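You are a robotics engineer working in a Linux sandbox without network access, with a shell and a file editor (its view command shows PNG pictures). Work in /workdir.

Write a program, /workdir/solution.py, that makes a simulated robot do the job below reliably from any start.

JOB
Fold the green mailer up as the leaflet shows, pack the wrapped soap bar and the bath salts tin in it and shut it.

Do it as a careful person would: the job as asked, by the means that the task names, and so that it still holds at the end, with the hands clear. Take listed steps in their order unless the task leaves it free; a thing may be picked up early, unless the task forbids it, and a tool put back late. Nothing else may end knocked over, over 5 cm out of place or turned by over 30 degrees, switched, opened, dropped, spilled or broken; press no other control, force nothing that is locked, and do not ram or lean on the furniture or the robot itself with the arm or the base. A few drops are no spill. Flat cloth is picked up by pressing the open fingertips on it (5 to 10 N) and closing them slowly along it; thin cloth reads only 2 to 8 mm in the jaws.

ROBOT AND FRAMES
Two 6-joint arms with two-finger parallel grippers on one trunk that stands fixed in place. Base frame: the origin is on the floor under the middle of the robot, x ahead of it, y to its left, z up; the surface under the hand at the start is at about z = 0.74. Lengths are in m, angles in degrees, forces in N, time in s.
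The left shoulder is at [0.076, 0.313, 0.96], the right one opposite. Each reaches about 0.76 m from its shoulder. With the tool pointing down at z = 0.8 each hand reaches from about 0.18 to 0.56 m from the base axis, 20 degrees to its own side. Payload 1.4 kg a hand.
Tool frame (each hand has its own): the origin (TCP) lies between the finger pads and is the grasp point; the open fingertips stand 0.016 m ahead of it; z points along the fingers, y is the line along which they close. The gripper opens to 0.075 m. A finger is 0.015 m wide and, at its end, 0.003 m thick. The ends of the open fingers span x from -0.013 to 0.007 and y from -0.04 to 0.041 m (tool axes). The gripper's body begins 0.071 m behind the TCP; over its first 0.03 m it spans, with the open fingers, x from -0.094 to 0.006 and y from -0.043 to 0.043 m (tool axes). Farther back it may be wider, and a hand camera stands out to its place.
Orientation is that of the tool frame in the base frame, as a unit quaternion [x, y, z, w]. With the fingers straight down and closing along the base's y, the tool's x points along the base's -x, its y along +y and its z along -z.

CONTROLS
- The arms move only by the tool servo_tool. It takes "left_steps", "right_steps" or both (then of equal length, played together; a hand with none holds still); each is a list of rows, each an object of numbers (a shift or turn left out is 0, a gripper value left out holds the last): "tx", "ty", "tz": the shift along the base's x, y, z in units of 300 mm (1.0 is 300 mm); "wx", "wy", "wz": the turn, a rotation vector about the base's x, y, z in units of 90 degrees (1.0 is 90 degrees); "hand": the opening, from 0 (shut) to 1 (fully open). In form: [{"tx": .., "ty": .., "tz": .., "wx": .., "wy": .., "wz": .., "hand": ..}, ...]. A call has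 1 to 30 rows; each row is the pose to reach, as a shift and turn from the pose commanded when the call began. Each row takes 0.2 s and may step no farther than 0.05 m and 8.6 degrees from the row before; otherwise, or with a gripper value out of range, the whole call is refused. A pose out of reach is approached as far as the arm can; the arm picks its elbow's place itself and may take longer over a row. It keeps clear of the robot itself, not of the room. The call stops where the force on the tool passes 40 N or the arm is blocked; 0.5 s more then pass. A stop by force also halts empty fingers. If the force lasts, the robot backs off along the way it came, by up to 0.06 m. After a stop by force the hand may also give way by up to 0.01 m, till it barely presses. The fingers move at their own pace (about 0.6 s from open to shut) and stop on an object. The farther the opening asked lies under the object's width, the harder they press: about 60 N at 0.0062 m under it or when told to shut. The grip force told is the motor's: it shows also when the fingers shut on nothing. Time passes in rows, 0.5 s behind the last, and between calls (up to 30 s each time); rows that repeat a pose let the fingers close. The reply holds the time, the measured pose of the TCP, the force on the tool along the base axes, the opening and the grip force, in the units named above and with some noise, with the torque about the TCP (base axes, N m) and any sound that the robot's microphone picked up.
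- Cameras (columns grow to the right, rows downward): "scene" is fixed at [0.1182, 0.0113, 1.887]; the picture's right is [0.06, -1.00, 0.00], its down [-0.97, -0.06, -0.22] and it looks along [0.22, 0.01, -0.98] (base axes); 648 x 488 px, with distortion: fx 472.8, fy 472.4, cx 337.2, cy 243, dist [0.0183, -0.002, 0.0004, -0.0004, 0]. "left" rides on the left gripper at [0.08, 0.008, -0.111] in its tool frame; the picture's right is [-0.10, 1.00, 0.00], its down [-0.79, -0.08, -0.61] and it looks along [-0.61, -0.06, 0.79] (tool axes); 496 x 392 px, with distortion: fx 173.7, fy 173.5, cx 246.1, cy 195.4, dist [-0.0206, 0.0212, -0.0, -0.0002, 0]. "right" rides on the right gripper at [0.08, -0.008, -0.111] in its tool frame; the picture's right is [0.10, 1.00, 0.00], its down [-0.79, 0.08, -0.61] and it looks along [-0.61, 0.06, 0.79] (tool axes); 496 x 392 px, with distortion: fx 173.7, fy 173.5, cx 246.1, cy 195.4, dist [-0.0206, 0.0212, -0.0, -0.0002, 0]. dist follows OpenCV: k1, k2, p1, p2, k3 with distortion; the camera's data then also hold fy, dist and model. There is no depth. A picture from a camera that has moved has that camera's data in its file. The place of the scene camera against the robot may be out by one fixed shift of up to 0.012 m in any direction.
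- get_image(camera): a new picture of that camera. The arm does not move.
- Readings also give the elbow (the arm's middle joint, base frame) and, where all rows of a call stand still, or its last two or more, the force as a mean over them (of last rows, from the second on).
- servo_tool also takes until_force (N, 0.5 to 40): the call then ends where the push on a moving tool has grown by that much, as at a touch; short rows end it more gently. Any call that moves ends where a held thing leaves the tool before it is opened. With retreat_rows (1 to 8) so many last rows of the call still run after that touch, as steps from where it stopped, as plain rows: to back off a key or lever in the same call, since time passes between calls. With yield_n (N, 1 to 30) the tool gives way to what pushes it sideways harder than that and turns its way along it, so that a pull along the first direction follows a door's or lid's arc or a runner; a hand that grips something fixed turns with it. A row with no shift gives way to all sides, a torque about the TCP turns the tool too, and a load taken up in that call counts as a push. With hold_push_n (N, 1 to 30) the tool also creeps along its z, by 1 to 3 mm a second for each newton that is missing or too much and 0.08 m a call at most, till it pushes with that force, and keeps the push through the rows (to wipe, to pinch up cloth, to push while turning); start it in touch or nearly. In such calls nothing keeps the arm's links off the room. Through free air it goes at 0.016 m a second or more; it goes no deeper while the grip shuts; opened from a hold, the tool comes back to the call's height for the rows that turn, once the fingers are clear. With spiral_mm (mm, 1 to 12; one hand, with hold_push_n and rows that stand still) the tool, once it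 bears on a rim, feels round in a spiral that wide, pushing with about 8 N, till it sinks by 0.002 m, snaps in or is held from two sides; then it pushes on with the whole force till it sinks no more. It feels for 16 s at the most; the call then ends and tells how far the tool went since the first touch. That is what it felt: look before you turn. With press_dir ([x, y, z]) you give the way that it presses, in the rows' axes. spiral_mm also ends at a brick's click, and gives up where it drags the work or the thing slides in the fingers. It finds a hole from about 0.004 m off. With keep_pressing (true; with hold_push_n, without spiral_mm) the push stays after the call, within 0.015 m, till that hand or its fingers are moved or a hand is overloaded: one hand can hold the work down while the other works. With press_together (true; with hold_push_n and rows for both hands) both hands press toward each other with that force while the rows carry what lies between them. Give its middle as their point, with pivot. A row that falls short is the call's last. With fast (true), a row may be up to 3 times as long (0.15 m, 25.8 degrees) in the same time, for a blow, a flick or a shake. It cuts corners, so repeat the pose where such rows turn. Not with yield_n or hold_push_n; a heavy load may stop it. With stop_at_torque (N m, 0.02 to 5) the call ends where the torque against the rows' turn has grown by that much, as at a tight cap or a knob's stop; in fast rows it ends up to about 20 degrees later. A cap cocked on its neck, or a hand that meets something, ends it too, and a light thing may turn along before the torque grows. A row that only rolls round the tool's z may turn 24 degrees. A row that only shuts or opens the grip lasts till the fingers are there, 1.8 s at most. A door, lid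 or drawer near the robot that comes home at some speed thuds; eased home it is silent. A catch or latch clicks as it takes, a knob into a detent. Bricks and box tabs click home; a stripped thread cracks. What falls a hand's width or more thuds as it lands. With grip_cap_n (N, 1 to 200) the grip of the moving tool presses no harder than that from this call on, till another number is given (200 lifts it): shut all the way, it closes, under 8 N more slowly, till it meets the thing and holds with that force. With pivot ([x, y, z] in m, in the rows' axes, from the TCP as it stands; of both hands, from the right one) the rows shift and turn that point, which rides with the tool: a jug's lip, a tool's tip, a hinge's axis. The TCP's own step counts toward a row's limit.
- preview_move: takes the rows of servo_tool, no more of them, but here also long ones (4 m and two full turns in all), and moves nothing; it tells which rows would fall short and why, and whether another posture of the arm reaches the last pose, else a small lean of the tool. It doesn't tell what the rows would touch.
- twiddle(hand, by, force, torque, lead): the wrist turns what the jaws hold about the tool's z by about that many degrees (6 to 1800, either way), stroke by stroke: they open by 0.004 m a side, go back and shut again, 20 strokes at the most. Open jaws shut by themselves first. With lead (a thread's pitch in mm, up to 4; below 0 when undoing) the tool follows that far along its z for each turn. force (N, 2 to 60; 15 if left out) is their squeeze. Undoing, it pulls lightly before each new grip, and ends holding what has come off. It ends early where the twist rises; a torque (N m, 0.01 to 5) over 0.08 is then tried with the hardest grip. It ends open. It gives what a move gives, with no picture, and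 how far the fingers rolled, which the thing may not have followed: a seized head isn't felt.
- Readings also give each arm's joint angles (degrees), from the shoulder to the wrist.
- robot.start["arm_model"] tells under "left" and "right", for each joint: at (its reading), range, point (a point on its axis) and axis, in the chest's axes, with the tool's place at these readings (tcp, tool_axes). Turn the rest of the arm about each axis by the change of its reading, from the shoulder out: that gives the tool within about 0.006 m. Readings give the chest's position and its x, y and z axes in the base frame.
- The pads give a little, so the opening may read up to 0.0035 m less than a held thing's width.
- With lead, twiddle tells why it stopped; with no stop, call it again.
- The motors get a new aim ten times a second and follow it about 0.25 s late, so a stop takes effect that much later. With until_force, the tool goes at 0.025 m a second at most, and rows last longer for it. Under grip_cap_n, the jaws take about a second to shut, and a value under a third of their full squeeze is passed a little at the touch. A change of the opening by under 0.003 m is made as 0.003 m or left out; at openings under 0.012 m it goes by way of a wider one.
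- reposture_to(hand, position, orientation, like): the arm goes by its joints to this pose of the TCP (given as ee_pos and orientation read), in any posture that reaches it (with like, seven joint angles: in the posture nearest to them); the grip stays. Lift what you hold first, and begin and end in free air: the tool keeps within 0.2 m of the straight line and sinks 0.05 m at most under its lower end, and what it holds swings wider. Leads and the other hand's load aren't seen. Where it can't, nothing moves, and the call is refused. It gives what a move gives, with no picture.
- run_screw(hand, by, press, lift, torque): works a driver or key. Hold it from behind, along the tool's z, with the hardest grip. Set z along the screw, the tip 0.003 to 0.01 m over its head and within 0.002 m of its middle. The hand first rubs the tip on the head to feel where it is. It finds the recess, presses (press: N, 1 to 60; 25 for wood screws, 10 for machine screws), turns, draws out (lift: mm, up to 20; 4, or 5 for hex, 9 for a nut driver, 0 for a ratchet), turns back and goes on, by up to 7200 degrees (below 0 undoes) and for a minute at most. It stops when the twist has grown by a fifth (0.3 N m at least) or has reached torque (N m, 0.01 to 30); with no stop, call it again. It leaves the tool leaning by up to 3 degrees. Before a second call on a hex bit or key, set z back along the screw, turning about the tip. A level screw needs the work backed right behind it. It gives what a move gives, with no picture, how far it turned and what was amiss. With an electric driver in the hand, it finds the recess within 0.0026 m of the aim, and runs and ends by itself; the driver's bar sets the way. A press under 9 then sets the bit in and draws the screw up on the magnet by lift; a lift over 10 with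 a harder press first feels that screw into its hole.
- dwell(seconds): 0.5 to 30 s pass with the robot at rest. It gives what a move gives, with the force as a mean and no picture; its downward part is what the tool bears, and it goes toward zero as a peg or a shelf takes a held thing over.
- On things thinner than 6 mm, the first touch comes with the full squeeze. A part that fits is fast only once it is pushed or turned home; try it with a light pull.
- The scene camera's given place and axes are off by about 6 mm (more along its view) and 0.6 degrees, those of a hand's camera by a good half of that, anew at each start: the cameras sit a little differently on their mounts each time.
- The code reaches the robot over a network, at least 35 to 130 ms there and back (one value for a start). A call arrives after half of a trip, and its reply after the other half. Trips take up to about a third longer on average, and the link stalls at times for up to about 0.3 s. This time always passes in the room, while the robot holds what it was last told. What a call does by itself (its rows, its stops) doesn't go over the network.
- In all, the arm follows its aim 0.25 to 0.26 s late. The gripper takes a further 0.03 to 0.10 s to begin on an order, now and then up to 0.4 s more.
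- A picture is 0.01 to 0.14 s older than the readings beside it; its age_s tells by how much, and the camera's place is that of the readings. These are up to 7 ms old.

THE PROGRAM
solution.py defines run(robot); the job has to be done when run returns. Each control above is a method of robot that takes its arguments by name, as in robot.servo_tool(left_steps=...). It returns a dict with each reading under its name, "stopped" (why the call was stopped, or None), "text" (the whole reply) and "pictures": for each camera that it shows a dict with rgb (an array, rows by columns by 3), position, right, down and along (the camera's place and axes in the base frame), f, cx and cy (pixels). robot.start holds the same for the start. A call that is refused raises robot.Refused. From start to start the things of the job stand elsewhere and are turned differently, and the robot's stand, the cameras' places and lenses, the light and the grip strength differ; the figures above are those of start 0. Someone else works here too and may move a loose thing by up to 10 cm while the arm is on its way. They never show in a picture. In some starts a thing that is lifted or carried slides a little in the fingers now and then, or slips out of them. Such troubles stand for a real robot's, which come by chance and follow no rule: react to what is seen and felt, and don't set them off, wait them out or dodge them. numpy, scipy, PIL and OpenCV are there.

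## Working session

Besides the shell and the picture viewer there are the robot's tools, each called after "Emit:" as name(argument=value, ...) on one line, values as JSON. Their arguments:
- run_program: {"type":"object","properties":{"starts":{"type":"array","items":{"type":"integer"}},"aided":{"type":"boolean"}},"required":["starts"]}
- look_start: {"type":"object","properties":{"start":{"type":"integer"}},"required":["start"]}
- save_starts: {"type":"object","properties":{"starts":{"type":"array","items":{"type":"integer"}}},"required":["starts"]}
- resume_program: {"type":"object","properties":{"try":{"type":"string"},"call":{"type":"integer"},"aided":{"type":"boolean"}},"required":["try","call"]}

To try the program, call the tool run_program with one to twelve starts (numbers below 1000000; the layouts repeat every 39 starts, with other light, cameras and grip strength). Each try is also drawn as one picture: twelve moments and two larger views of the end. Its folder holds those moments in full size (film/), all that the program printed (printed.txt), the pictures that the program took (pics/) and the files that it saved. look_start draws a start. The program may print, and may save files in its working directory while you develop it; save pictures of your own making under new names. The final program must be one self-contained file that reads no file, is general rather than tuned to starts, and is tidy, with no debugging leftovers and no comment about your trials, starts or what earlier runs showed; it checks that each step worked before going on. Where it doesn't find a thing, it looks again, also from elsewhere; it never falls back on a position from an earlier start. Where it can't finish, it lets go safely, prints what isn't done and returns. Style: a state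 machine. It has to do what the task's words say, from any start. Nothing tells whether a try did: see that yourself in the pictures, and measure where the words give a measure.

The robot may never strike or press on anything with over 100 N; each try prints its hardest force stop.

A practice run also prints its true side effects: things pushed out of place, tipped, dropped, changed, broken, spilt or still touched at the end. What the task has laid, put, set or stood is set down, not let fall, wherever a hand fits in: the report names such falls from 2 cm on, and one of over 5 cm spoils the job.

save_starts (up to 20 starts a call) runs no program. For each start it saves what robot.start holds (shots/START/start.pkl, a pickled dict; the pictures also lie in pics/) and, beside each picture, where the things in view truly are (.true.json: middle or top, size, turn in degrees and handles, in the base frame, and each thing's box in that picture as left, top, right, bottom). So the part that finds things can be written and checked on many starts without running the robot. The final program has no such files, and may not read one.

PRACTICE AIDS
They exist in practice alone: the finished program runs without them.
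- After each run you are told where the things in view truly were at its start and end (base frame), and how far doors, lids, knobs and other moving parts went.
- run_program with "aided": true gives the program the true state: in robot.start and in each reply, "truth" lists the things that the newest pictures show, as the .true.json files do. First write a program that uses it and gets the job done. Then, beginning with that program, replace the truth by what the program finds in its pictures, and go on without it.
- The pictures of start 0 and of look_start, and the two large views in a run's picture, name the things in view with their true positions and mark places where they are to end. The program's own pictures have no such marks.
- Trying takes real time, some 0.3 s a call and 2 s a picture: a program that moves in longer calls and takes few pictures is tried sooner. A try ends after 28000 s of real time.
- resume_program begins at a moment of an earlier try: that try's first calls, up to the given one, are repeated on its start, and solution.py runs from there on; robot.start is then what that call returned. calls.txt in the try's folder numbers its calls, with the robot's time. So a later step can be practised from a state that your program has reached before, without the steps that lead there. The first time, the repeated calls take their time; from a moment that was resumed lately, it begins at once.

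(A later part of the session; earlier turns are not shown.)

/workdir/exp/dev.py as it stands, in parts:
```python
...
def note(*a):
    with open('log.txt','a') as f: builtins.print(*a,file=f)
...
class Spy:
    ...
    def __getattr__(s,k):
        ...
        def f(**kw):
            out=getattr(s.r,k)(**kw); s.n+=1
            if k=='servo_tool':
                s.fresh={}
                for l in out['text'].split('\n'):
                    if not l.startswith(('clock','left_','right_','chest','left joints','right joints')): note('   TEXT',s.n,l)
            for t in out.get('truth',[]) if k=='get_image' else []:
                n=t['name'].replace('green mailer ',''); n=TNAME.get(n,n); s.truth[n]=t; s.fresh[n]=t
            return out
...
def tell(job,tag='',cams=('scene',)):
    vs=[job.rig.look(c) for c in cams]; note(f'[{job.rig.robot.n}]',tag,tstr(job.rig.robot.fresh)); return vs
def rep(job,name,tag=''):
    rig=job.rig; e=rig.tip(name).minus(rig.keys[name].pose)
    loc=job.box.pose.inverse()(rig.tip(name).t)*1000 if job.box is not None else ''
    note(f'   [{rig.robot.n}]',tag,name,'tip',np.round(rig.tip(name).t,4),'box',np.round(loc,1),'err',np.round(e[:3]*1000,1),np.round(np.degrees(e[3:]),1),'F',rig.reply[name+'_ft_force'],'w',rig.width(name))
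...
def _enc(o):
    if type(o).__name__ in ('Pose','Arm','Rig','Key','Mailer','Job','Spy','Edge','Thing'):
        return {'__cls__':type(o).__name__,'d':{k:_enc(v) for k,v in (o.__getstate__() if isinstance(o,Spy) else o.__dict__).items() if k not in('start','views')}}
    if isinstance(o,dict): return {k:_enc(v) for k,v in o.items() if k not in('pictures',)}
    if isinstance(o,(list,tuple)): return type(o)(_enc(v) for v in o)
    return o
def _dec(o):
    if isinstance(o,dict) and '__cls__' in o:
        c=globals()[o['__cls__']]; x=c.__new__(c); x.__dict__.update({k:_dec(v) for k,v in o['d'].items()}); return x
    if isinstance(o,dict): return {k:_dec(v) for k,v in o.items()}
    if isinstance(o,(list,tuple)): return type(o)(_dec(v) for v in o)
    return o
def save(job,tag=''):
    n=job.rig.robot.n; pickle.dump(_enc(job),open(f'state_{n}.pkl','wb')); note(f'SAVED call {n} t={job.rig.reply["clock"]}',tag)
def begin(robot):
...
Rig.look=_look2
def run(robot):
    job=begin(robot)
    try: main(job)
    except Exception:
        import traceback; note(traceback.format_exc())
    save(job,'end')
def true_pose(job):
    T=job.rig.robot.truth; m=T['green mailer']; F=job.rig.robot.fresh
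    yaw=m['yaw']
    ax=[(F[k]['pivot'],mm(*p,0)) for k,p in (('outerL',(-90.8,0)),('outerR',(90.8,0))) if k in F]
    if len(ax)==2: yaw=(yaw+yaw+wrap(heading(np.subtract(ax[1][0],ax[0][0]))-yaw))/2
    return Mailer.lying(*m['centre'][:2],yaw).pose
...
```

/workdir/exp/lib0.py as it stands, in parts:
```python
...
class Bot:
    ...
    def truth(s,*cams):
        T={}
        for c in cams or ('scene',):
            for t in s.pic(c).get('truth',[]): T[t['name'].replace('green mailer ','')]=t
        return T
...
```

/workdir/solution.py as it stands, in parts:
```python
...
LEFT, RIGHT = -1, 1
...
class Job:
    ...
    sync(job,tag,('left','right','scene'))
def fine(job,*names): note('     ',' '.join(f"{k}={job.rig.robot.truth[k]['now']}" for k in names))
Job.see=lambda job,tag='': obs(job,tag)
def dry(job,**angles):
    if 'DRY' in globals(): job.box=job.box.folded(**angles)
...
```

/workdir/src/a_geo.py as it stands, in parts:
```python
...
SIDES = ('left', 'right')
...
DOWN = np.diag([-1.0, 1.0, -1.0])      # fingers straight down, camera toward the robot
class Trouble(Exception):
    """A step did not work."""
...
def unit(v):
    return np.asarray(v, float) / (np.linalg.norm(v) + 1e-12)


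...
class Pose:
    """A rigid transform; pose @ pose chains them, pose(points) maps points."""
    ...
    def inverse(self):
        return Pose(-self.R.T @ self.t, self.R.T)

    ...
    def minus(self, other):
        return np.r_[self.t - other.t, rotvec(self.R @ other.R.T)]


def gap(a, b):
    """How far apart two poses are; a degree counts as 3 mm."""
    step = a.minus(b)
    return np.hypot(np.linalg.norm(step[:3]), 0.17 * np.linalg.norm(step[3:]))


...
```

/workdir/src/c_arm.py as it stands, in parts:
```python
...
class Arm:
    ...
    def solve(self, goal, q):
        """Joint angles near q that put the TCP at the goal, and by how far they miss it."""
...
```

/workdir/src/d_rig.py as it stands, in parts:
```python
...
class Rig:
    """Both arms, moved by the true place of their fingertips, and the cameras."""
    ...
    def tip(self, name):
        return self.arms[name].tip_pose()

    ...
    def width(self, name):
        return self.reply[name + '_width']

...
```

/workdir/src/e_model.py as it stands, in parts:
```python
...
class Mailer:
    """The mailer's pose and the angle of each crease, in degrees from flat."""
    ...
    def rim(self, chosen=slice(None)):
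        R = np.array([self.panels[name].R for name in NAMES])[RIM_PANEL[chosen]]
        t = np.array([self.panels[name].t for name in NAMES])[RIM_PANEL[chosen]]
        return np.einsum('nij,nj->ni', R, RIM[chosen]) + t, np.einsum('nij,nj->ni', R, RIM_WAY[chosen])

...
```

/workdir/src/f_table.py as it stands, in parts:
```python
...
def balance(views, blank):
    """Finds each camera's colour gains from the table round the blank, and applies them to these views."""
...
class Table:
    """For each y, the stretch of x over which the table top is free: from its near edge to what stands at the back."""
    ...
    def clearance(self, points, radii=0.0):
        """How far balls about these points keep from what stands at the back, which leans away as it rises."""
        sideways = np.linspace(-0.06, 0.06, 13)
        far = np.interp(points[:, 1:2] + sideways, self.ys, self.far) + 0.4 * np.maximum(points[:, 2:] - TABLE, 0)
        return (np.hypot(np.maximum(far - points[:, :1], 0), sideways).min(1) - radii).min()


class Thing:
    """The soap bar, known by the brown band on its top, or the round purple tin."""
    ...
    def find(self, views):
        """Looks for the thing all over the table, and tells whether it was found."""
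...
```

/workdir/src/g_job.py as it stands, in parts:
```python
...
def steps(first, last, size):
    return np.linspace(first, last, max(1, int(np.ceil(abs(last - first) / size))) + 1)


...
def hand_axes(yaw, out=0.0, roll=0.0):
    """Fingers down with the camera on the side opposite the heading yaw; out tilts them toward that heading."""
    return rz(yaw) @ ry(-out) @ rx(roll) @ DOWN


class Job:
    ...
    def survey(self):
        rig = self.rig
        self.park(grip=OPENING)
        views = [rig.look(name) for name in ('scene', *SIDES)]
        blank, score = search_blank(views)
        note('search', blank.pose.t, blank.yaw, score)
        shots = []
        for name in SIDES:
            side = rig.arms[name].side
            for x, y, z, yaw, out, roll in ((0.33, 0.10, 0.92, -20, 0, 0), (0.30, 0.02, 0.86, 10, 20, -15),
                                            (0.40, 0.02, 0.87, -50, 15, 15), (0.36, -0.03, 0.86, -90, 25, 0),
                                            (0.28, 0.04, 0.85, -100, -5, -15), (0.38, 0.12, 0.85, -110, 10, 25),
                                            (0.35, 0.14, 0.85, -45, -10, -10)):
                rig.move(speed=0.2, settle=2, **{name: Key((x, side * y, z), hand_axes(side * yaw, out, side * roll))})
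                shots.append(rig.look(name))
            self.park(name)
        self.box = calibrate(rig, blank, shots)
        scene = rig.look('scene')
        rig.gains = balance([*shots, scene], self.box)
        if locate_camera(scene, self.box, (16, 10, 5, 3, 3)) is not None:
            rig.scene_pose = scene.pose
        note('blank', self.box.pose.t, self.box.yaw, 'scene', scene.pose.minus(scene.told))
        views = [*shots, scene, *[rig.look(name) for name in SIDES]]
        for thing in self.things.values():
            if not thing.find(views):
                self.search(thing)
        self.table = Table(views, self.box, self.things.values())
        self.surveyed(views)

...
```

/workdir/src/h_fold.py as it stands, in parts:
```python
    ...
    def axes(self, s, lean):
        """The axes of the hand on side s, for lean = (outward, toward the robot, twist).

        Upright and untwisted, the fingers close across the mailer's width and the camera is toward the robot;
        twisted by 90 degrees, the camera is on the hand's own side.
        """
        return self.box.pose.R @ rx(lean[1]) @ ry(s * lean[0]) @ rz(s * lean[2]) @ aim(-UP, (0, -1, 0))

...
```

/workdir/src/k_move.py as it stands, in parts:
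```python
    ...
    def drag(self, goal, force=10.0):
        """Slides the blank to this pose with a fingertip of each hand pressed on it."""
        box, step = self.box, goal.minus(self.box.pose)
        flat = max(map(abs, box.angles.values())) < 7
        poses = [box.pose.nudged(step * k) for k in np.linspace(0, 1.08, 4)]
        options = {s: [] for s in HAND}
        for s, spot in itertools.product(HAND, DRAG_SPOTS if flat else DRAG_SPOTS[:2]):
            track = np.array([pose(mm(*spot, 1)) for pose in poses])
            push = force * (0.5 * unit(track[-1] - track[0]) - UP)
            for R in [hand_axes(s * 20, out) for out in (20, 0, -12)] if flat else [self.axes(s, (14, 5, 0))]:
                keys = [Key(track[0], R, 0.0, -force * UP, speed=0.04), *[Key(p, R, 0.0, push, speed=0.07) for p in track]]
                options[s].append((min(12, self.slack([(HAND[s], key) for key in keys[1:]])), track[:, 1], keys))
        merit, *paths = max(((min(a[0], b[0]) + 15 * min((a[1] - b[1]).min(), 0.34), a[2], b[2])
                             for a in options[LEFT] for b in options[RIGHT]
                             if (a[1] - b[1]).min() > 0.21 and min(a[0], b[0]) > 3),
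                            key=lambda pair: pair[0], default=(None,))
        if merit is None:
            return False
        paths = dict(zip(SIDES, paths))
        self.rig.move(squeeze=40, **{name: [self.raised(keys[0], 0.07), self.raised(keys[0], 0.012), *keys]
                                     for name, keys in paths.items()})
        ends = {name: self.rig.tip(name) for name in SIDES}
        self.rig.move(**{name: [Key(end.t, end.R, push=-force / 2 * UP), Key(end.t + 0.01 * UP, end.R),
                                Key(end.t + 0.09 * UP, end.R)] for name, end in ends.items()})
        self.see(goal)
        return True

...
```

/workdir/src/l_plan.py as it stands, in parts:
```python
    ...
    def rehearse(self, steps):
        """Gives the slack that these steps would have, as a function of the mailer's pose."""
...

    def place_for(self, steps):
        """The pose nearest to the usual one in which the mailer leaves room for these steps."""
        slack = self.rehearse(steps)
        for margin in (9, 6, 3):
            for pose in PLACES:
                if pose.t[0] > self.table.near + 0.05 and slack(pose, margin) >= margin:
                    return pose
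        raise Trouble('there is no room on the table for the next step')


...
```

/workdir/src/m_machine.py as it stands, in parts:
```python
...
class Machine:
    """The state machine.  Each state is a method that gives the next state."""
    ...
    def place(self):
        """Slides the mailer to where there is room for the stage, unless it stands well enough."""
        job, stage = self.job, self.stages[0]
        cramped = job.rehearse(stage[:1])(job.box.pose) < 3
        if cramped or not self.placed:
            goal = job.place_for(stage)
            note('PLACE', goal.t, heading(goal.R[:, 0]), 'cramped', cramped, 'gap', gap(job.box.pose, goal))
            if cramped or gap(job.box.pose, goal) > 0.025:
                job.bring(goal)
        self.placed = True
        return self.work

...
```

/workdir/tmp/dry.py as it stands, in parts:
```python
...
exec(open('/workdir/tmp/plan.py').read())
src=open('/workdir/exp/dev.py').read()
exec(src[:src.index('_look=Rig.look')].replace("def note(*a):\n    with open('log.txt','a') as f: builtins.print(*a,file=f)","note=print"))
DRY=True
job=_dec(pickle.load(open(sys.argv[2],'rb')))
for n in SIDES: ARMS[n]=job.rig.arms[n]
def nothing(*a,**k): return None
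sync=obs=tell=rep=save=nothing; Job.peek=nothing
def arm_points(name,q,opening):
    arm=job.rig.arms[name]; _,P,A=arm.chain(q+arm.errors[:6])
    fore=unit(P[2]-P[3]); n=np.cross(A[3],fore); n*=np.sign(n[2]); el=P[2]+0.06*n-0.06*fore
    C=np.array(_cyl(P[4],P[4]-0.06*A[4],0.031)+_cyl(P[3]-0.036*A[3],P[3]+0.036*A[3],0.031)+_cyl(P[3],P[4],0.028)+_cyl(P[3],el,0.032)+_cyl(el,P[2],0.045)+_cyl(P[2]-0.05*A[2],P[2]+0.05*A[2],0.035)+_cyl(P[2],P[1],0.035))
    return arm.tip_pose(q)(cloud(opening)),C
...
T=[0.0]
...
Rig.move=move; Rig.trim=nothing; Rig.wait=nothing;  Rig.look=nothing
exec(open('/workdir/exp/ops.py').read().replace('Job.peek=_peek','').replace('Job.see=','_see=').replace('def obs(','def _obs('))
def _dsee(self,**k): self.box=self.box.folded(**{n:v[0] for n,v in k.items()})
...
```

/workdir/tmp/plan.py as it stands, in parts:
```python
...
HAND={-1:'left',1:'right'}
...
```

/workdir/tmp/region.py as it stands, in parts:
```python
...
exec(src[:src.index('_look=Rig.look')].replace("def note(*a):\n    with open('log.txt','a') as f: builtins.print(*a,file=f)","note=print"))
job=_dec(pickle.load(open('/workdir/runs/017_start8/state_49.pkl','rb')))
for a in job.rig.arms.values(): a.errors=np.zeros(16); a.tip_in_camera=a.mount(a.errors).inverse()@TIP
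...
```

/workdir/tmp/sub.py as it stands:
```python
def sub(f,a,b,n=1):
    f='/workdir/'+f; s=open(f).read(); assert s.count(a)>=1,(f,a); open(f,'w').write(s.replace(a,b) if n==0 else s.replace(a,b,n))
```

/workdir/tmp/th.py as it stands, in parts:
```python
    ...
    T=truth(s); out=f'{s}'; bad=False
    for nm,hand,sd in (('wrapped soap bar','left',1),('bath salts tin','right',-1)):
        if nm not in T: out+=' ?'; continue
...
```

```bash
cd /workdir && df -h . | tail -1 && du -sh runs && cp exp/dev.py old/dev_086.py && python3 - <<'EOF'
exec(open('/workdir/tmp/sub.py').read())
sub('exp/dev.py',"'Spy','Edge','Thing')","'Spy','Table','Thing')")
sub('exp/dev.py',"""def save(job,tag=''):
""","""def save(job,tag='',machine=None):
    if machine: job.progress=(len(machine.stages),len(machine.stages[0]),machine.tries-1)
""")
s=open('exp/dev.py').read(); a=s.index('_look=Rig.look'); b=s.index('def run(robot):')
s=s[:a]+'''_look=Rig.look
def vdump(v,job):
    d=dict(name=v.name,png=cv2.imencode('.png',v.rgb[...,::-1])[1].tobytes(),t=v.pose.t,R=v.pose.R,f=v.f,c=v.c,k=v.k,gains=job.rig.gains.get(v.name,1.0))
    return d
def machine_of(job):
    m=Machine(job)
    if hasattr(job,'progress'):
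        a,b,m.tries=job.progress; m.stages=m.stages[len(m.stages)-a:]; m.stages[0]=m.stages[0][len(m.stages[0])-b:]; m.placed=m.cleared=True; m.survey=m.choose
    return m
'''+s[b:]
open('exp/dev.py','w').write(s)
EOF
cat > exp/ops.py <<'EOF'
def _peek(job,s,tag):
    tell(job,'  . '+tag,(HAND[s],)); rep(job,HAND[s])
Job.peek=_peek
def _surveyed(job,views):
    job.shift=job.box.pose@true_pose(job).inverse(); T=job.rig.robot.truth
    note('table near',job.table.near,'far',np.round(job.table.far[40:-40:12],2),'shift',job.shift.minus(Pose()))
    for th,n in zip(job.things.values(),('wrapped soap bar','bath salts tin')):
        if n in T: note('  ',th.name,th.pose.t,'err',np.round((th.pose.t-job.shift(np.array(T[n]['centre'])))[:2]*1000,1))
    save(job,'surveyed')
Job.surveyed=_surveyed
def _see(job,pose=None,**angles):
    before=job.box; vs=sync(job,'SEE',('left','right','scene')); rig=job.rig
    if pose is not None: note('      off the expected pose',np.round(job.box.pose.minus(pose)[[0,1,5]]*(1000,1000,57.3),1))
    pickle.dump(dict(views=[vdump(v,job) for v in vs],before=(before.pose.t,before.pose.R,before.angles),true=(job.box.pose.t,job.box.pose.R,job.box.angles),
        pose=None if pose is None else (pose.t,pose.R),angles=angles,pinned=job.pinned,fresh=list(rig.robot.fresh),tilt=rig.robot.truth['green mailer']['tilt'],
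        things={n:(t.pose.t,t.pose.R) for n,t in job.things.items()},tips={h:(rig.tip(h).t,rig.tip(h).R,rig.width(h),rig.keys[h].push) for h in SIDES},q={h:rig.arms[h].q for h in SIDES}),open(f'see_{rig.robot.n:04d}.pkl','wb'))
Job.see=_see
def obs(job,tag=''):
    sync(job,tag,('left','right','scene'))
def fine(job,*names): note('     ',' '.join(f"{k}={job.rig.robot.truth[k]['now']}" for k in names))
EOF
cat > exp/all.py <<'EOF'
def main(job):
    machine_of(job).run()
EOF
cat > tmp/drym.py <<'EOF'
"""drym.py start [quiet]: the whole machine without the robot, on a surveyed layout"""
import sys; S=int(sys.argv[1]); QUIET=len(sys.argv)>2
sys.argv=['dry.py','/workdir/tmp/empty.py','/workdir/runs/017_start8/state_49.pkl']
open('/workdir/tmp/empty.py','w').write('def main(job): pass\n')
_p=print
def print(*a,**k):
    s=' '.join(map(str,a))
    if not QUIET or '!!!' in s or s.startswith(('PLACE','TROUBLE','GIVE','Done','Not','time','drag','aside')): _p(s)
exec(open('/workdir/tmp/dry.py').read().replace("exec(open('/workdir/exp/ops.py')","#"))
import time
old=job; job=Job.__new__(Job); job.__dict__.update(old.__dict__); job.things={'soap': Thing('soap', LEFT, 0.046), 'tin': Thing('tin', RIGHT, 0.051)}; job.pinned=None; job.rig.gains={}
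for a in job.rig.arms.values(): a.rest=a.solve(Pose((0.33,a.side*0.18,0.86),DOWN),a.q)[0]
fs=sorted(glob.glob(f'/workdir/runs/*_start{S}/state_*.pkl'),key=lambda f:(-int(f.split('/')[3][:3]),int(f.split('_')[-1][:-4])))
st=next((j for j in (_dec(pickle.load(open(f,'rb'))) for f in fs if int(f.split('/')[3][:3])>86) if getattr(j,'table',None) is not None and not hasattr(j,'progress')),None)
if st: job.box,job.table,job.things=st.box,st.table,st.things
else:
    V,B,T_,shift=survey(S); balance(V,B); job.box=B
    for th in job.things.values(): th.find(V)
    job.table=Table(V,B,job.things.values())
Job.survey=nothing; Job.search=nothing; Job.check_grip=nothing
Thing.fit=lambda self,v,near,reach=0: (0.8,self.pose)
def _dsee(self,pose=None,**k):
    self.box=Mailer(pose or self.box.pose,self.box.angles|{n:v[0] for n,v in k.items()})
    if pose is not None: print('drag',self.box.pose.t[:2],round(self.box.yaw),'clear',round(1000*self.table.clearance(self.box.rim()[0])))
Job.see=_dsee
_dn=Job.draw_near
def dn(self,thing,toward):
    _dn(self,thing,toward); thing.pose=Pose(thing.pose.t+0.12*unit(toward-thing.pose.t),thing.pose.R); print('aside: slid',thing.name,thing.pose.t)
Job.draw_near=dn
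t0=time.time(); Machine(job).run(); print('time',round(T[0]),'cpu',round(time.time()-t0))
EOF
python3 tmp/drym.py 5 | grep -v "^roll_side\|^fold_wing" | cut -c1-150
```

```text
/dev/vda        252G  3.7G   78G   5% /
2.0G	runs
time 0
hover soap 0.8 [0. 0. 0. 0. 0. 0.]
hover soap 0.8 [0. 0. 0. 0. 0. 0.]
hover tin 0.8 [0. 0. 0. 0. 0. 0.]
hover tin 0.8 [0. 0. 0. 0. 0. 0.]
drag [0.3241 0.1402] -118 clear 258
PLACE [0.38  0.    0.741] -85.99999999991401 cramped False gap 0.17869270711324947
drag [0.3686 0.0287] -93 clear 50
drag [0.38 0.  ] -86 clear 41
STEP lift the front wall 1
PLACE [0.38  0.    0.741] -85.99999999991401 cramped False gap 1.1738650127511896e-18
STEP lift the lid 1
STEP fold the back wall up 1
fold_back_wall:1062 l rows 16 room 11@10  wingL4@15
fold_back_wall:1064 l rows 6 room 15@0  wingL-1@0
PLACE [ 0.368 -0.025  0.741] -101.999999999898 cramped False gap 0.05497891885573485
drag:1326 l rows 13 room 42@12  wingL5@12
drag:1329 l rows 5 room 39@4  wingL-1@2
drag [ 0.368 -0.025] -102 clear 89
STEP fold the front wall up 1
pin:973 r rows 20 room 44@0  lid3@18 back4@19
press_over:1020 l rows 11 room 25@7 arm 33@10 
press_over:1025 l rows 26 room 25@3 arm 33@0 
STEP fold the left ears in 1
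unpin:963 r rows 20 room 42@19  lid4@0 back4@0
press_over:1020 l rows 22 room 26@0 arm 39@21 earBL7@1
STEP fold the left ears in 1
press_over:1020 l rows 27 room 24@0 arm 40@26 earFL-1@2 front4@26
press_over:1025 l rows 25 room 34@12 arm 40@0 earFL4@0 front4@0
STEP fold the right ears in 1
pin:973 l rows 13 room 36@4  earFL5@12
press_over:1020 r rows 22 room 20@16 arm 57@21 earBR7@0
STEP fold the right ears in 1
fold:1033 r rows 19 room 8@18  
press_over:1020 r rows 27 room 8@0 arm 48@26 earFR-1@6 front4@26
press_over:1025 r rows 25 room 16@17 arm 48@0 earFR4@0 front4@0
STEP lift the right flap 1
tip_up:995 r rows 13 room 7@7  
STEP roll the right wall in 1
STEP lift the left flap 1
unpin:963 l rows 10 room 36@4  earFL4@0
pin:973 r rows 13 room 34@6  topR2@11 outerR2@11 innerR3@11 earFR4@11
STEP roll the left wall in 1
PLACE [0.356 0.    0.741] -93.999999999906 cramped True gap 0.036502333893004286
unpin:963 r rows 10 room 34@2  outerR2@0 topR2@0 innerR3@0 earFR4@0
tow:1341 r rows 6 room 44@0  front2@0
tow:1342 r rows 5 room 43@3  front3@4
drag [0.356 0.   ] -94 clear 102
STEP fold the tuck flap 1
pin:973 r rows 13 room 31@6  topR2@11 outerR2@11 innerR3@11 earFR4@12
fold_tuck:1177 l rows 17 room 10@16 arm 59@14 tuck-0@16
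fold_tuck:1179 l rows 6 room 10@1  tuck3@1
fold_tuck:1181 l rows 20 room 10@0  lid-1@18 wingL-1@19 tuck1@19
fold_tuck:1186 l rows 7 room 17@6  wingL-1@1 lid1@0 tuck1@0
fold_tuck:1187 l rows 25 room 13@5  tuck7@1
STEP fold the left wing 1
STEP fold the right wing 1
unpin:963 r rows 10 room 29@2  outerR2@0 topR2@0 innerR3@0 earFR4@0
pin:973 l rows 20 room 38@11  front7@18
PLACE [0.38  0.    0.741] -85.99999999991401 cramped False gap 0.03375530150415442
unpin:963 l rows 17 room 38@4  front7@0
tow:1341 l rows 6 room 44@0  front2@0
tow:1342 l rows 5 room 42@3  front3@2
drag [0.38 0.  ] -86 clear 413
STEP pack the soap 1
hover soap 0.8 [0. 0. 0. 0. 0. 0.]
packed soap 0.8 [-0.02   0.003 -0.001]
STEP pack the tin 1
hover tin 0.8 [0. 0. 0. 0. 0. 0.]
set_down:1426 r rows 8 room 34@0  wingR7@4
set_down:1428 r rows 10 room 33@9  front3@1 back6@2 lid7@2 wingR8@4
packed tin 0.8 [ 0.038  0.    -0.001]
pack:1488 r rows 17 room 35@0  wingR6@0
STEP crease the lid 1
crease_lid:1239 l rows 23 room 21@19  lid6@22 tuck6@22
crease_lid:1239 r rows 23 room 21@14  front-1@22
crease_lid:1243 l rows 16 room 24@0  tuck-1@1 lid-1@1 wingL3@1
crease_lid:1243 r rows 16 room 33@1  front-1@1
crease_lid:1247 l rows 11 room 34@0  tuck-1@1 wingL-1@10
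crease_lid:1251 l rows 25 room 30@10  tuck-1@4 wingL-1@1
STEP shut the lid 1
tuck_in:1272 l rows 25 room 28@18  lid-1@24 back-1@21
tuck_in:1277 r rows 8 room 46@0 arm 29@7 !!! tuck-1@7 lid5@7
tuck_in:1280 r rows 5 room 43@4 arm 29@0 !!! tuck-1@3 lid-1@2
tuck_in:1282 r rows 9 room 37@8 arm 36@0 tuck-1@2 lid-1@0
tuck_in:1286 r rows 18 room 37@0 arm 46@2 tuck-1@1 lid0@2
tuck_in:1287 l rows 22 room 28@3  lid-1@0 back0@1
Done: the mailer is folded, packed and shut.
time 489 cpu 90
```

```bash
cd /workdir && (for s in 26 37 13 7; do echo "== $s"; python3 tmp/drym.py $s q 2>&1| grep -v tuck_in | cut -c1-150; done > tmp/a.txt & for s in 14 1 19; do echo "== $s"; python3 tmp/drym.py $s q 2>&1 | grep -v tuck_in | cut -c1-150; done > tmp/b.txt; wait); cat tmp/a.txt tmp/b.txt | grep -v "time 0"
```

```text
== 26
drag [ 0.3912 -0.0083] 45 clear 190
PLACE [0.38  0.    0.741] -85.99999999991401 cramped True gap 0.38960943710711576
drag [ 0.3887 -0.0064] 15 clear 169
drag [ 0.3861 -0.0045] -15 clear 124
drag [ 0.3835 -0.0026] -45 clear 144
drag [ 0.381  -0.0007] -75 clear 103
drag [0.38 0.  ] -86 clear 69
PLACE [0.38  0.    0.741] -85.99999999991401 cramped False gap 2.4891567556119322e-17
PLACE [0.38  0.    0.741] -85.99999999991401 cramped False gap 2.4891567556119322e-17
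PLACE [0.38  0.    0.741] -85.99999999991401 cramped False gap 2.4891567556119322e-17
PLACE [0.38  0.    0.741] -85.99999999991401 cramped False gap 2.4891567556119322e-17
Done: the mailer is folded, packed and shut.
time 459 cpu 59
== 37
drag [0.3218 0.1598] -67 clear 133
PLACE [0.38  0.05  0.741] -65.999999999934 cramped True gap 0.12432873270542522
drag [0.378  0.0538] -66 clear 30
PLACE [0.38  0.1   0.741] -77.99999999992198 cramped False gap 0.058311685818025566
TROUBLE there is no hold to slide the blank by
drag [0.378  0.0538] -66 clear 30
PLACE [0.38  0.1   0.741] -77.99999999992198 cramped False gap 0.058311685818025566
TROUBLE there is no hold to slide the blank by
drag [0.378  0.0538] -66 clear 30
PLACE [0.38  0.1   0.741] -77.99999999992198 cramped False gap 0.058311685818025566
TROUBLE there is no hold to slide the blank by
drag [0.378  0.0538] -66 clear 30
PLACE [0.38  0.1   0.741] -77.99999999992198 cramped False gap 0.058311685818025566
TROUBLE there is no hold to slide the blank by
drag [0.378  0.0538] -66 clear 30
PLACE [0.38  0.1   0.741] -77.99999999992198 cramped False gap 0.058311685818025566
TROUBLE there is no hold to slide the blank by
drag [0.378  0.0538] -66 clear 30
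PLACE [0.38  0.1   0.741] -77.99999999992198 cramped False gap 0.058311685818025566
TROUBLE there is no hold to slide the blank by
drag [0.378  0.0538] -66 clear 30
PLACE [0.38  0.1   0.741] -77.99999999992198 cramped False gap 0.058311685818025566
TROUBLE there is no hold to slide the blank by
drag [0.378  0.0538] -66 clear 30
PLACE [0.38  0.1   0.741] -77.99999999992198 cramped False gap 0.058311685818025566
TROUBLE there is no hold to slide the blank by
drag [0.378  0.0538] -66 clear 30
PLACE [0.38  0.1   0.741] -77.99999999992198 cramped False gap 0.058311685818025566
TROUBLE there is no hold to slide the blank by
drag [0.378  0.0538] -66 clear 30
PLACE [0.38  0.1   0.741] -77.99999999992198 cramped False gap 0.058311685818025566
TROUBLE there is no hold to slide the blank by
drag [0.378  0.0538] -66 clear 30
PLACE [0.38  0.1   0.741] -77.99999999992198 cramped False gap 0.058311685818025566
TROUBLE there is no hold to slide the blank by
drag [0.378  0.0538] -66 clear 30
PLACE [0.38  0.1   0.741] -77.99999999992198 cramped False gap 0.058311685818025566
TROUBLE there is no hold to slide the blank by
drag [0.378  0.0538] -66 clear 30
PLACE [0.38  0.1   0.741] -77.99999999992198 cramped False gap 0.058311685818025566
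TROUBLE there is no hold to slide the blank by
drag [0.378  0.0538] -66 clear 30
PLACE [0.38  0.1   0.741] -77.99999999992198 cramped False gap 0.058311685818025566
TROUBLE there is no hold to slide the blank by
drag [0.378  0.0538] -66 clear 30
PLACE [0.38  0.1   0.741] -77.99999999992198 cramped False gap 0.058311685818025566
TROUBLE there is no hold to slide the blank by
Not done: lift the lid, fold the back wall up, fold the front wall up, fold the left ears in, fold the right ears in, stand the front wall upright, st
GIVE UP there is no hold to slide the blank by
time 223 cpu 41
== 13
aside: slid soap [0.6455 0.1672 0.74  ]
drag [ 0.4721 -0.0683] -56 clear 89
PLACE [0.416 0.    0.741] -85.99999999991401 cramped True gap 0.12468809256559218
drag [0.416 0.   ] -86 clear 196
PLACE [0.38  0.    0.741] -85.99999999991401 cramped False gap 0.03600000000000003
drag [0.38 0.  ] -86 clear 232
PLACE [0.38  0.    0.741] -85.99999999991401 cramped False gap 3.535962415536167e-18
PLACE [0.38  0.    0.741] -85.99999999991401 cramped False gap 3.535962415536167e-18
PLACE [0.38  0.    0.741] -85.99999999991401 cramped False gap 3.535962415536167e-18
Done: the mailer is folded, packed and shut.
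time 450 cpu 48
== 7
drag [ 0.3405 -0.0517] -94 clear 19
PLACE [0.38  0.    0.741] -85.99999999991401 cramped False gap 0.06887304439796048
drag [0.35 0.  ] -94 clear 44
drag [0.38 0.  ] -86 clear 60
PLACE [0.38  0.    0.741] -85.99999999991401 cramped False gap 3.014635019658867e-18
PLACE [0.38  0.025 0.741] -93.999999999906 cramped False gap 0.03447347356499442
drag [0.38  0.025] -94 clear 140
roll_side:1145 l rows 4 room 40@3 arm 26@3 !!! earFL4@2 earBL4@3
PLACE [0.38  0.    0.741] -89.99999999990999 cramped True gap 0.027674087065503956
drag [0.38 0.  ] -90 clear 139
PLACE [0.38  0.    0.741] -85.99999999991401 cramped False gap 0.011868238913549527
Done: the mailer is folded, packed and shut.
time 466 cpu 45
== 14
drag [0.3169 0.1086] -91 clear 25
PLACE [0.356 0.1   0.741] -77.99999999992198 cramped True gap 0.055033501602499584
drag [0.326 0.1  ] -78 clear 37
drag [0.356 0.1  ] -78 clear 27
PLACE [0.356 0.1   0.741] -77.99999999992198 cramped False gap 2.704852208431041e-18
PLACE [0.38  0.    0.741] -85.99999999991401 cramped True gap 0.10554345256640213
TROUBLE there is no hold to slide the blank by
drag [0.356 0.1  ] -78 clear 156
PLACE [0.38  0.    0.741] -85.99999999991401 cramped True gap 0.10554345256640213
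TROUBLE there is no hold to slide the blank by
drag [0.356 0.1  ] -78 clear 156
PLACE [0.38  0.    0.741] -85.99999999991401 cramped True gap 0.10554345256640213
TROUBLE there is no hold to slide the blank by
drag [0.356 0.1  ] -78 clear 156
PLACE [0.38  0.    0.741] -85.99999999991401 cramped True gap 0.10554345256640213
TROUBLE there is no hold to slide the blank by
drag [0.356 0.1  ] -78 clear 156
PLACE [0.38  0.    0.741] -85.99999999991401 cramped True gap 0.10554345256640213
TROUBLE there is no hold to slide the blank by
drag [0.356 0.1  ] -78 clear 156
PLACE [0.38  0.    0.741] -85.99999999991401 cramped True gap 0.10554345256640213
TROUBLE there is no hold to slide the blank by
drag [0.356 0.1  ] -78 clear 156
PLACE [0.38  0.    0.741] -85.99999999991401 cramped True gap 0.10554345256640213
TROUBLE there is no hold to slide the blank by
drag [0.356 0.1  ] -78 clear 156
PLACE [0.38  0.    0.741] -85.99999999991401 cramped True gap 0.10554345256640213
TROUBLE there is no hold to slide the blank by
drag [0.356 0.1  ] -78 clear 156
PLACE [0.38  0.    0.741] -85.99999999991401 cramped True gap 0.10554345256640213
TROUBLE there is no hold to slide the blank by
drag [0.356 0.1  ] -78 clear 156
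PLACE [0.38  0.    0.741] -85.99999999991401 cramped True gap 0.10554345256640213
TROUBLE there is no hold to slide the blank by
drag [0.356 0.1  ] -78 clear 156
PLACE [0.38  0.    0.741] -85.99999999991401 cramped True gap 0.10554345256640213
TROUBLE there is no hold to slide the blank by
drag [0.356 0.1  ] -78 clear 156
PLACE [0.38  0.    0.741] -85.99999999991401 cramped True gap 0.10554345256640213
TROUBLE there is no hold to slide the blank by
drag [0.356 0.1  ] -78 clear 156
PLACE [0.38  0.    0.741] -85.99999999991401 cramped True gap 0.10554345256640213
TROUBLE there is no hold to slide the blank by
drag [0.356 0.1  ] -78 clear 156
PLACE [0.38  0.    0.741] -85.99999999991401 cramped True gap 0.10554345256640213
TROUBLE there is no hold to slide the blank by
drag [0.356 0.1  ] -78 clear 156
PLACE [0.38  0.    0.741] -85.99999999991401 cramped True gap 0.10554345256640213
TROUBLE there is no hold to slide the blank by
Not done: fold the front wall up, fold the left ears in, fold the right ears in, stand the front wall upright, stand the back wall upright, lift the r
GIVE UP there is no hold to slide the blank by
time 268 cpu 36
== 1
drag [ 0.4476 -0.0668] -71 clear 139
PLACE [0.452 0.    0.741] -97.99999999990199 cramped True gap 0.10491317215846152
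drag [0.452 0.   ] -98 clear 104
PLACE [0.38  0.    0.741] -85.99999999991401 cramped True gap 0.08032244925412713
drag [0.38 0.  ] -86 clear 224
PLACE [0.38  0.    0.741] -85.99999999991401 cramped False gap 3.5302154646231275e-18
PLACE [0.38  0.    0.741] -85.99999999991401 cramped False gap 3.5302154646231275e-18
PLACE [0.38  0.    0.741] -85.99999999991401 cramped False gap 3.5302154646231275e-18
Done: the mailer is folded, packed and shut.
time 444 cpu 53
== 19
drag [0.2671 0.1036] -77 clear 95
PLACE [0.38  0.05  0.741] -65.999999999934 cramped True gap 0.1292388511956313
drag [0.3755 0.0521] -66 clear 30
PLACE [0.38  0.075 0.741] -73.999999999926 cramped False gap 0.03235165624587546
TROUBLE there is no hold to slide the blank by
drag [0.3755 0.0521] -66 clear 30
PLACE [0.38  0.075 0.741] -73.999999999926 cramped False gap 0.03235165624587546
TROUBLE there is no hold to slide the blank by
drag [0.3755 0.0521] -66 clear 30
PLACE [0.38  0.075 0.741] -73.999999999926 cramped False gap 0.03235165624587546
TROUBLE there is no hold to slide the blank by
drag [0.3755 0.0521] -66 clear 30
PLACE [0.38  0.075 0.741] -73.999999999926 cramped False gap 0.03235165624587546
TROUBLE there is no hold to slide the blank by
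drag [0.3755 0.0521] -66 clear 30
PLACE [0.38  0.075 0.741] -73.999999999926 cramped False gap 0.03235165624587546
TROUBLE there is no hold to slide the blank by
drag [0.3755 0.0521] -66 clear 30
PLACE [0.38  0.075 0.741] -73.999999999926 cramped False gap 0.03235165624587546
TROUBLE there is no hold to slide the blank by
drag [0.3755 0.0521] -66 clear 30
PLACE [0.38  0.075 0.741] -73.999999999926 cramped False gap 0.03235165624587546
TROUBLE there is no hold to slide the blank by
drag [0.3755 0.0521] -66 clear 30
PLACE [0.38  0.075 0.741] -73.999999999926 cramped False gap 0.03235165624587546
TROUBLE there is no hold to slide the blank by
drag [0.3755 0.0521] -66 clear 30
PLACE [0.38  0.075 0.741] -73.999999999926 cramped False gap 0.03235165624587546
TROUBLE there is no hold to slide the blank by
drag [0.3755 0.0521] -66 clear 30
PLACE [0.38  0.075 0.741] -73.999999999926 cramped False gap 0.03235165624587546
TROUBLE there is no hold to slide the blank by
drag [0.3755 0.0521] -66 clear 30
PLACE [0.38  0.075 0.741] -73.999999999926 cramped False gap 0.03235165624587546
TROUBLE there is no hold to slide the blank by
drag [0.3755 0.0521] -66 clear 30
PLACE [0.38  0.075 0.741] -73.999999999926 cramped False gap 0.03235165624587546
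TROUBLE there is no hold to slide the blank by
drag [0.3755 0.0521] -66 clear 30
PLACE [0.38  0.075 0.741] -73.999999999926 cramped False gap 0.03235165624587546
TROUBLE there is no hold to slide the blank by
drag [0.3755 0.0521] -66 clear 30
PLACE [0.38  0.075 0.741] -73.999999999926 cramped False gap 0.03235165624587546
TROUBLE there is no hold to slide the blank by
drag [0.3755 0.0521] -66 clear 30
PLACE [0.38  0.075 0.741] -73.999999999926 cramped False gap 0.03235165624587546
TROUBLE there is no hold to slide the blank by
Not done: lift the lid, fold the back wall up, fold the front wall up, fold the left ears in, fold the right ears in, stand the front wall upright, st
GIVE UP there is no hold to slide the blank by
time 225 cpu 30
```

```bash
cd /workdir && python3 - <<'EOF'
exec(open('/workdir/tmp/sub.py').read())
sub('src/k_move.py',"""            for R in [hand_axes(s * 20, out) for out in (20, 0, -12)] if flat else [self.axes(s, (14, 5, 0))]:""",
"""            for R in [hand_axes(s * 20, out) for out in (20, 0, -12)] if flat else \\
                    [self.axes(s, lean) for lean in ((18, 10, 45), (18, 0, 80), (18, 25, 45))]:""")
sub('src/l_plan.py','''    def place_for(self, steps):
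        """The pose nearest to the usual one in which the mailer leaves room for these steps."""
        slack = self.rehearse(steps)
        for margin in (9, 6, 3):
            for pose in PLACES:
                if pose.t[0] > self.table.near + 0.05 and slack(pose, margin) >= margin:
                    return pose
        raise Trouble('there is no room on the table for the next step')
''','''    def place_for(self, steps, later):
        """The pose nearest to the usual one in which the mailer leaves room for these steps.

        A pose not much farther off that will do for the later steps too is preferred.
        """
        places = [pose for pose in PLACES if pose.t[0] > self.table.near + 0.05]
        alone, both = self.rehearse(steps), self.rehearse(steps + later)
        for margin in (9, 6, 3):
            best = next((pose for pose in places if alone(pose, margin) >= margin), None)
            if best:
                return next((pose for pose in places if gap(pose, HOME) < gap(best, HOME) + 0.04
                             and both(pose, margin) >= margin), best)
        raise Trouble('there is no room on the table for the next step')
''')
sub('src/m_machine.py',"goal = job.place_for(stage)","goal = job.place_for(stage, sum(self.stages[1:2], []))")
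EOF
(for s in 37 5 7; do echo "== $s"; python3 tmp/drym.py $s q 2>&1| grep -v tuck_in | cut -c1-110 | uniq | head -24; done > tmp/a.txt & for s in 14 19; do echo "== $s"; python3 tmp/drym.py $s q 2>&1 | grep -v tuck_in | cut -c1-110 | uniq | head -24; done > tmp/b.txt; wait); cat tmp/a.txt tmp/b.txt | grep -v "time 0" | sed -E 's/([0-9]\.[0-9]{3})[0-9]+/\1/g'
```

```text
== 37
drag [0.321 0.159] -67 clear 133
PLACE [0.38  0.1   0.741] -77.999 cramped True gap 0.089
drag [0.38 0.1 ] -78 clear 32
PLACE [0.38  0.1   0.741] -77.999 cramped False gap 9.333e-18
PLACE [0.38  0.025 0.741] -97.999 cramped False gap 0.095
drag:1327 l rows 20 room 29@6  lid-1@19 earBL-1@18 wingL-1@18 back2@19
drag:1330 l rows 5 room 44@4  wingL-1@1 lid-1@0 earBL-0@0 back0@0
drag [0.38  0.025] -98 clear 129
roll_side:1147 r rows 9 room 39@0 arm 30@2 !!! earBR5@8 earFR5@5
roll_side:1145 l rows 4 room 39@3 arm 23@3 !!! earFL4@2 earBL4@3
roll_side:1147 l rows 9 room 33@8 arm 27@0 !!! earBL5@8 earFL5@4
roll_side:1159 l rows 11 room 33@1 arm 29@4 !!! 
PLACE [0.356 0.    0.741] -93.999 cramped True gap 0.036
drag [0.356 0.   ] -94 clear 142
PLACE [0.38  0.    0.741] -85.999 cramped False gap 0.033
drag [0.38 0.  ] -86 clear 112
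Done: the mailer is folded, packed and shut.
time 480 cpu 108
== 5
drag [0.324 0.140] -118 clear 258
PLACE [0.38  0.    0.741] -85.999 cramped False gap 0.178
drag [0.368 0.028] -93 clear 50
drag [0.38 0.  ] -86 clear 41
PLACE [0.38  0.    0.741] -85.999 cramped False gap 1.173e-18
PLACE [ 0.368 -0.025  0.741] -101.999 cramped False gap 0.054
drag:1327 l rows 17 room 40@9  wingL-1@16
drag:1330 l rows 5 room 42@4  wingL-1@0
drag [ 0.368 -0.025] -102 clear 89
roll_side:1137 r rows 17 room -2@4 !!!  innerR-1@14
roll_side:1147 r rows 9 room 28@4 arm 27@2 !!! earBR5@8 earFR5@5
roll_side:1145 l rows 4 room 36@3 arm 22@3 !!! earFL4@2 earBL4@3
roll_side:1147 l rows 9 room 38@0 arm 27@0 !!! earBL5@8 earFL5@4
roll_side:1159 l rows 11 room 37@10 arm 27@4 !!! 
PLACE [ 0.368 -0.05   0.741] -93.999 cramped True gap 0.034
drag [ 0.368 -0.05 ] -94 clear 75
PLACE [0.38  0.    0.741] -85.999 cramped False gap 0.056
drag [0.38 0.  ] -86 clear 413
Done: the mailer is folded, packed and shut.
time 491 cpu 96
== 7
drag [ 0.340 -0.051] -94 clear 19
PLACE [0.38  0.    0.741] -85.999 cramped False gap 0.068
drag [0.35 0.  ] -94 clear 44
drag [0.38 0.  ] -86 clear 60
PLACE [0.38  0.    0.741] -85.999 cramped False gap 3.014e-18
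PLACE [0.38  0.025 0.741] -93.999 cramped False gap 0.034
drag [0.38  0.025] -94 clear 140
roll_side:1145 l rows 4 room 40@3 arm 26@3 !!! earFL4@2 earBL4@3
PLACE [0.38  0.    0.741] -89.999 cramped True gap 0.027
drag [0.38 0.  ] -90 clear 139
PLACE [0.38  0.    0.741] -85.999 cramped False gap 0.011
Done: the mailer is folded, packed and shut.
time 468 cpu 65
== 14
drag [0.316 0.108] -91 clear 25
PLACE [0.356 0.1   0.741] -77.999 cramped True gap 0.055
drag [0.326 0.1  ] -78 clear 37
drag [0.356 0.1  ] -78 clear 27
PLACE [0.356 0.1   0.741] -77.999 cramped False gap 2.704e-18
PLACE [0.38  0.    0.741] -85.999 cramped True gap 0.105
drag [0.38 0.  ] -86 clear 150
PLACE [0.38  0.    0.741] -85.999 cramped False gap 2.877e-18
Done: the mailer is folded, packed and shut.
time 451 cpu 68
== 19
drag [0.267 0.103] -77 clear 95
PLACE [0.38  0.075 0.741] -73.999 cramped True gap 0.116
drag [0.38  0.075] -74 clear 30
PLACE [0.38  0.075 0.741] -73.999 cramped False gap 0.0
PLACE [0.38  0.    0.741] -89.999 cramped False gap 0.088
drag:1327 l rows 24 room 32@13  wingL6@23
drag:1330 l rows 5 room 44@4  wingL6@0
drag [0.38 0.  ] -90 clear 117
PLACE [0.38  0.    0.741] -85.999 cramped False gap 0.011
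Done: the mailer is folded, packed and shut.
time 448 cpu 61
```

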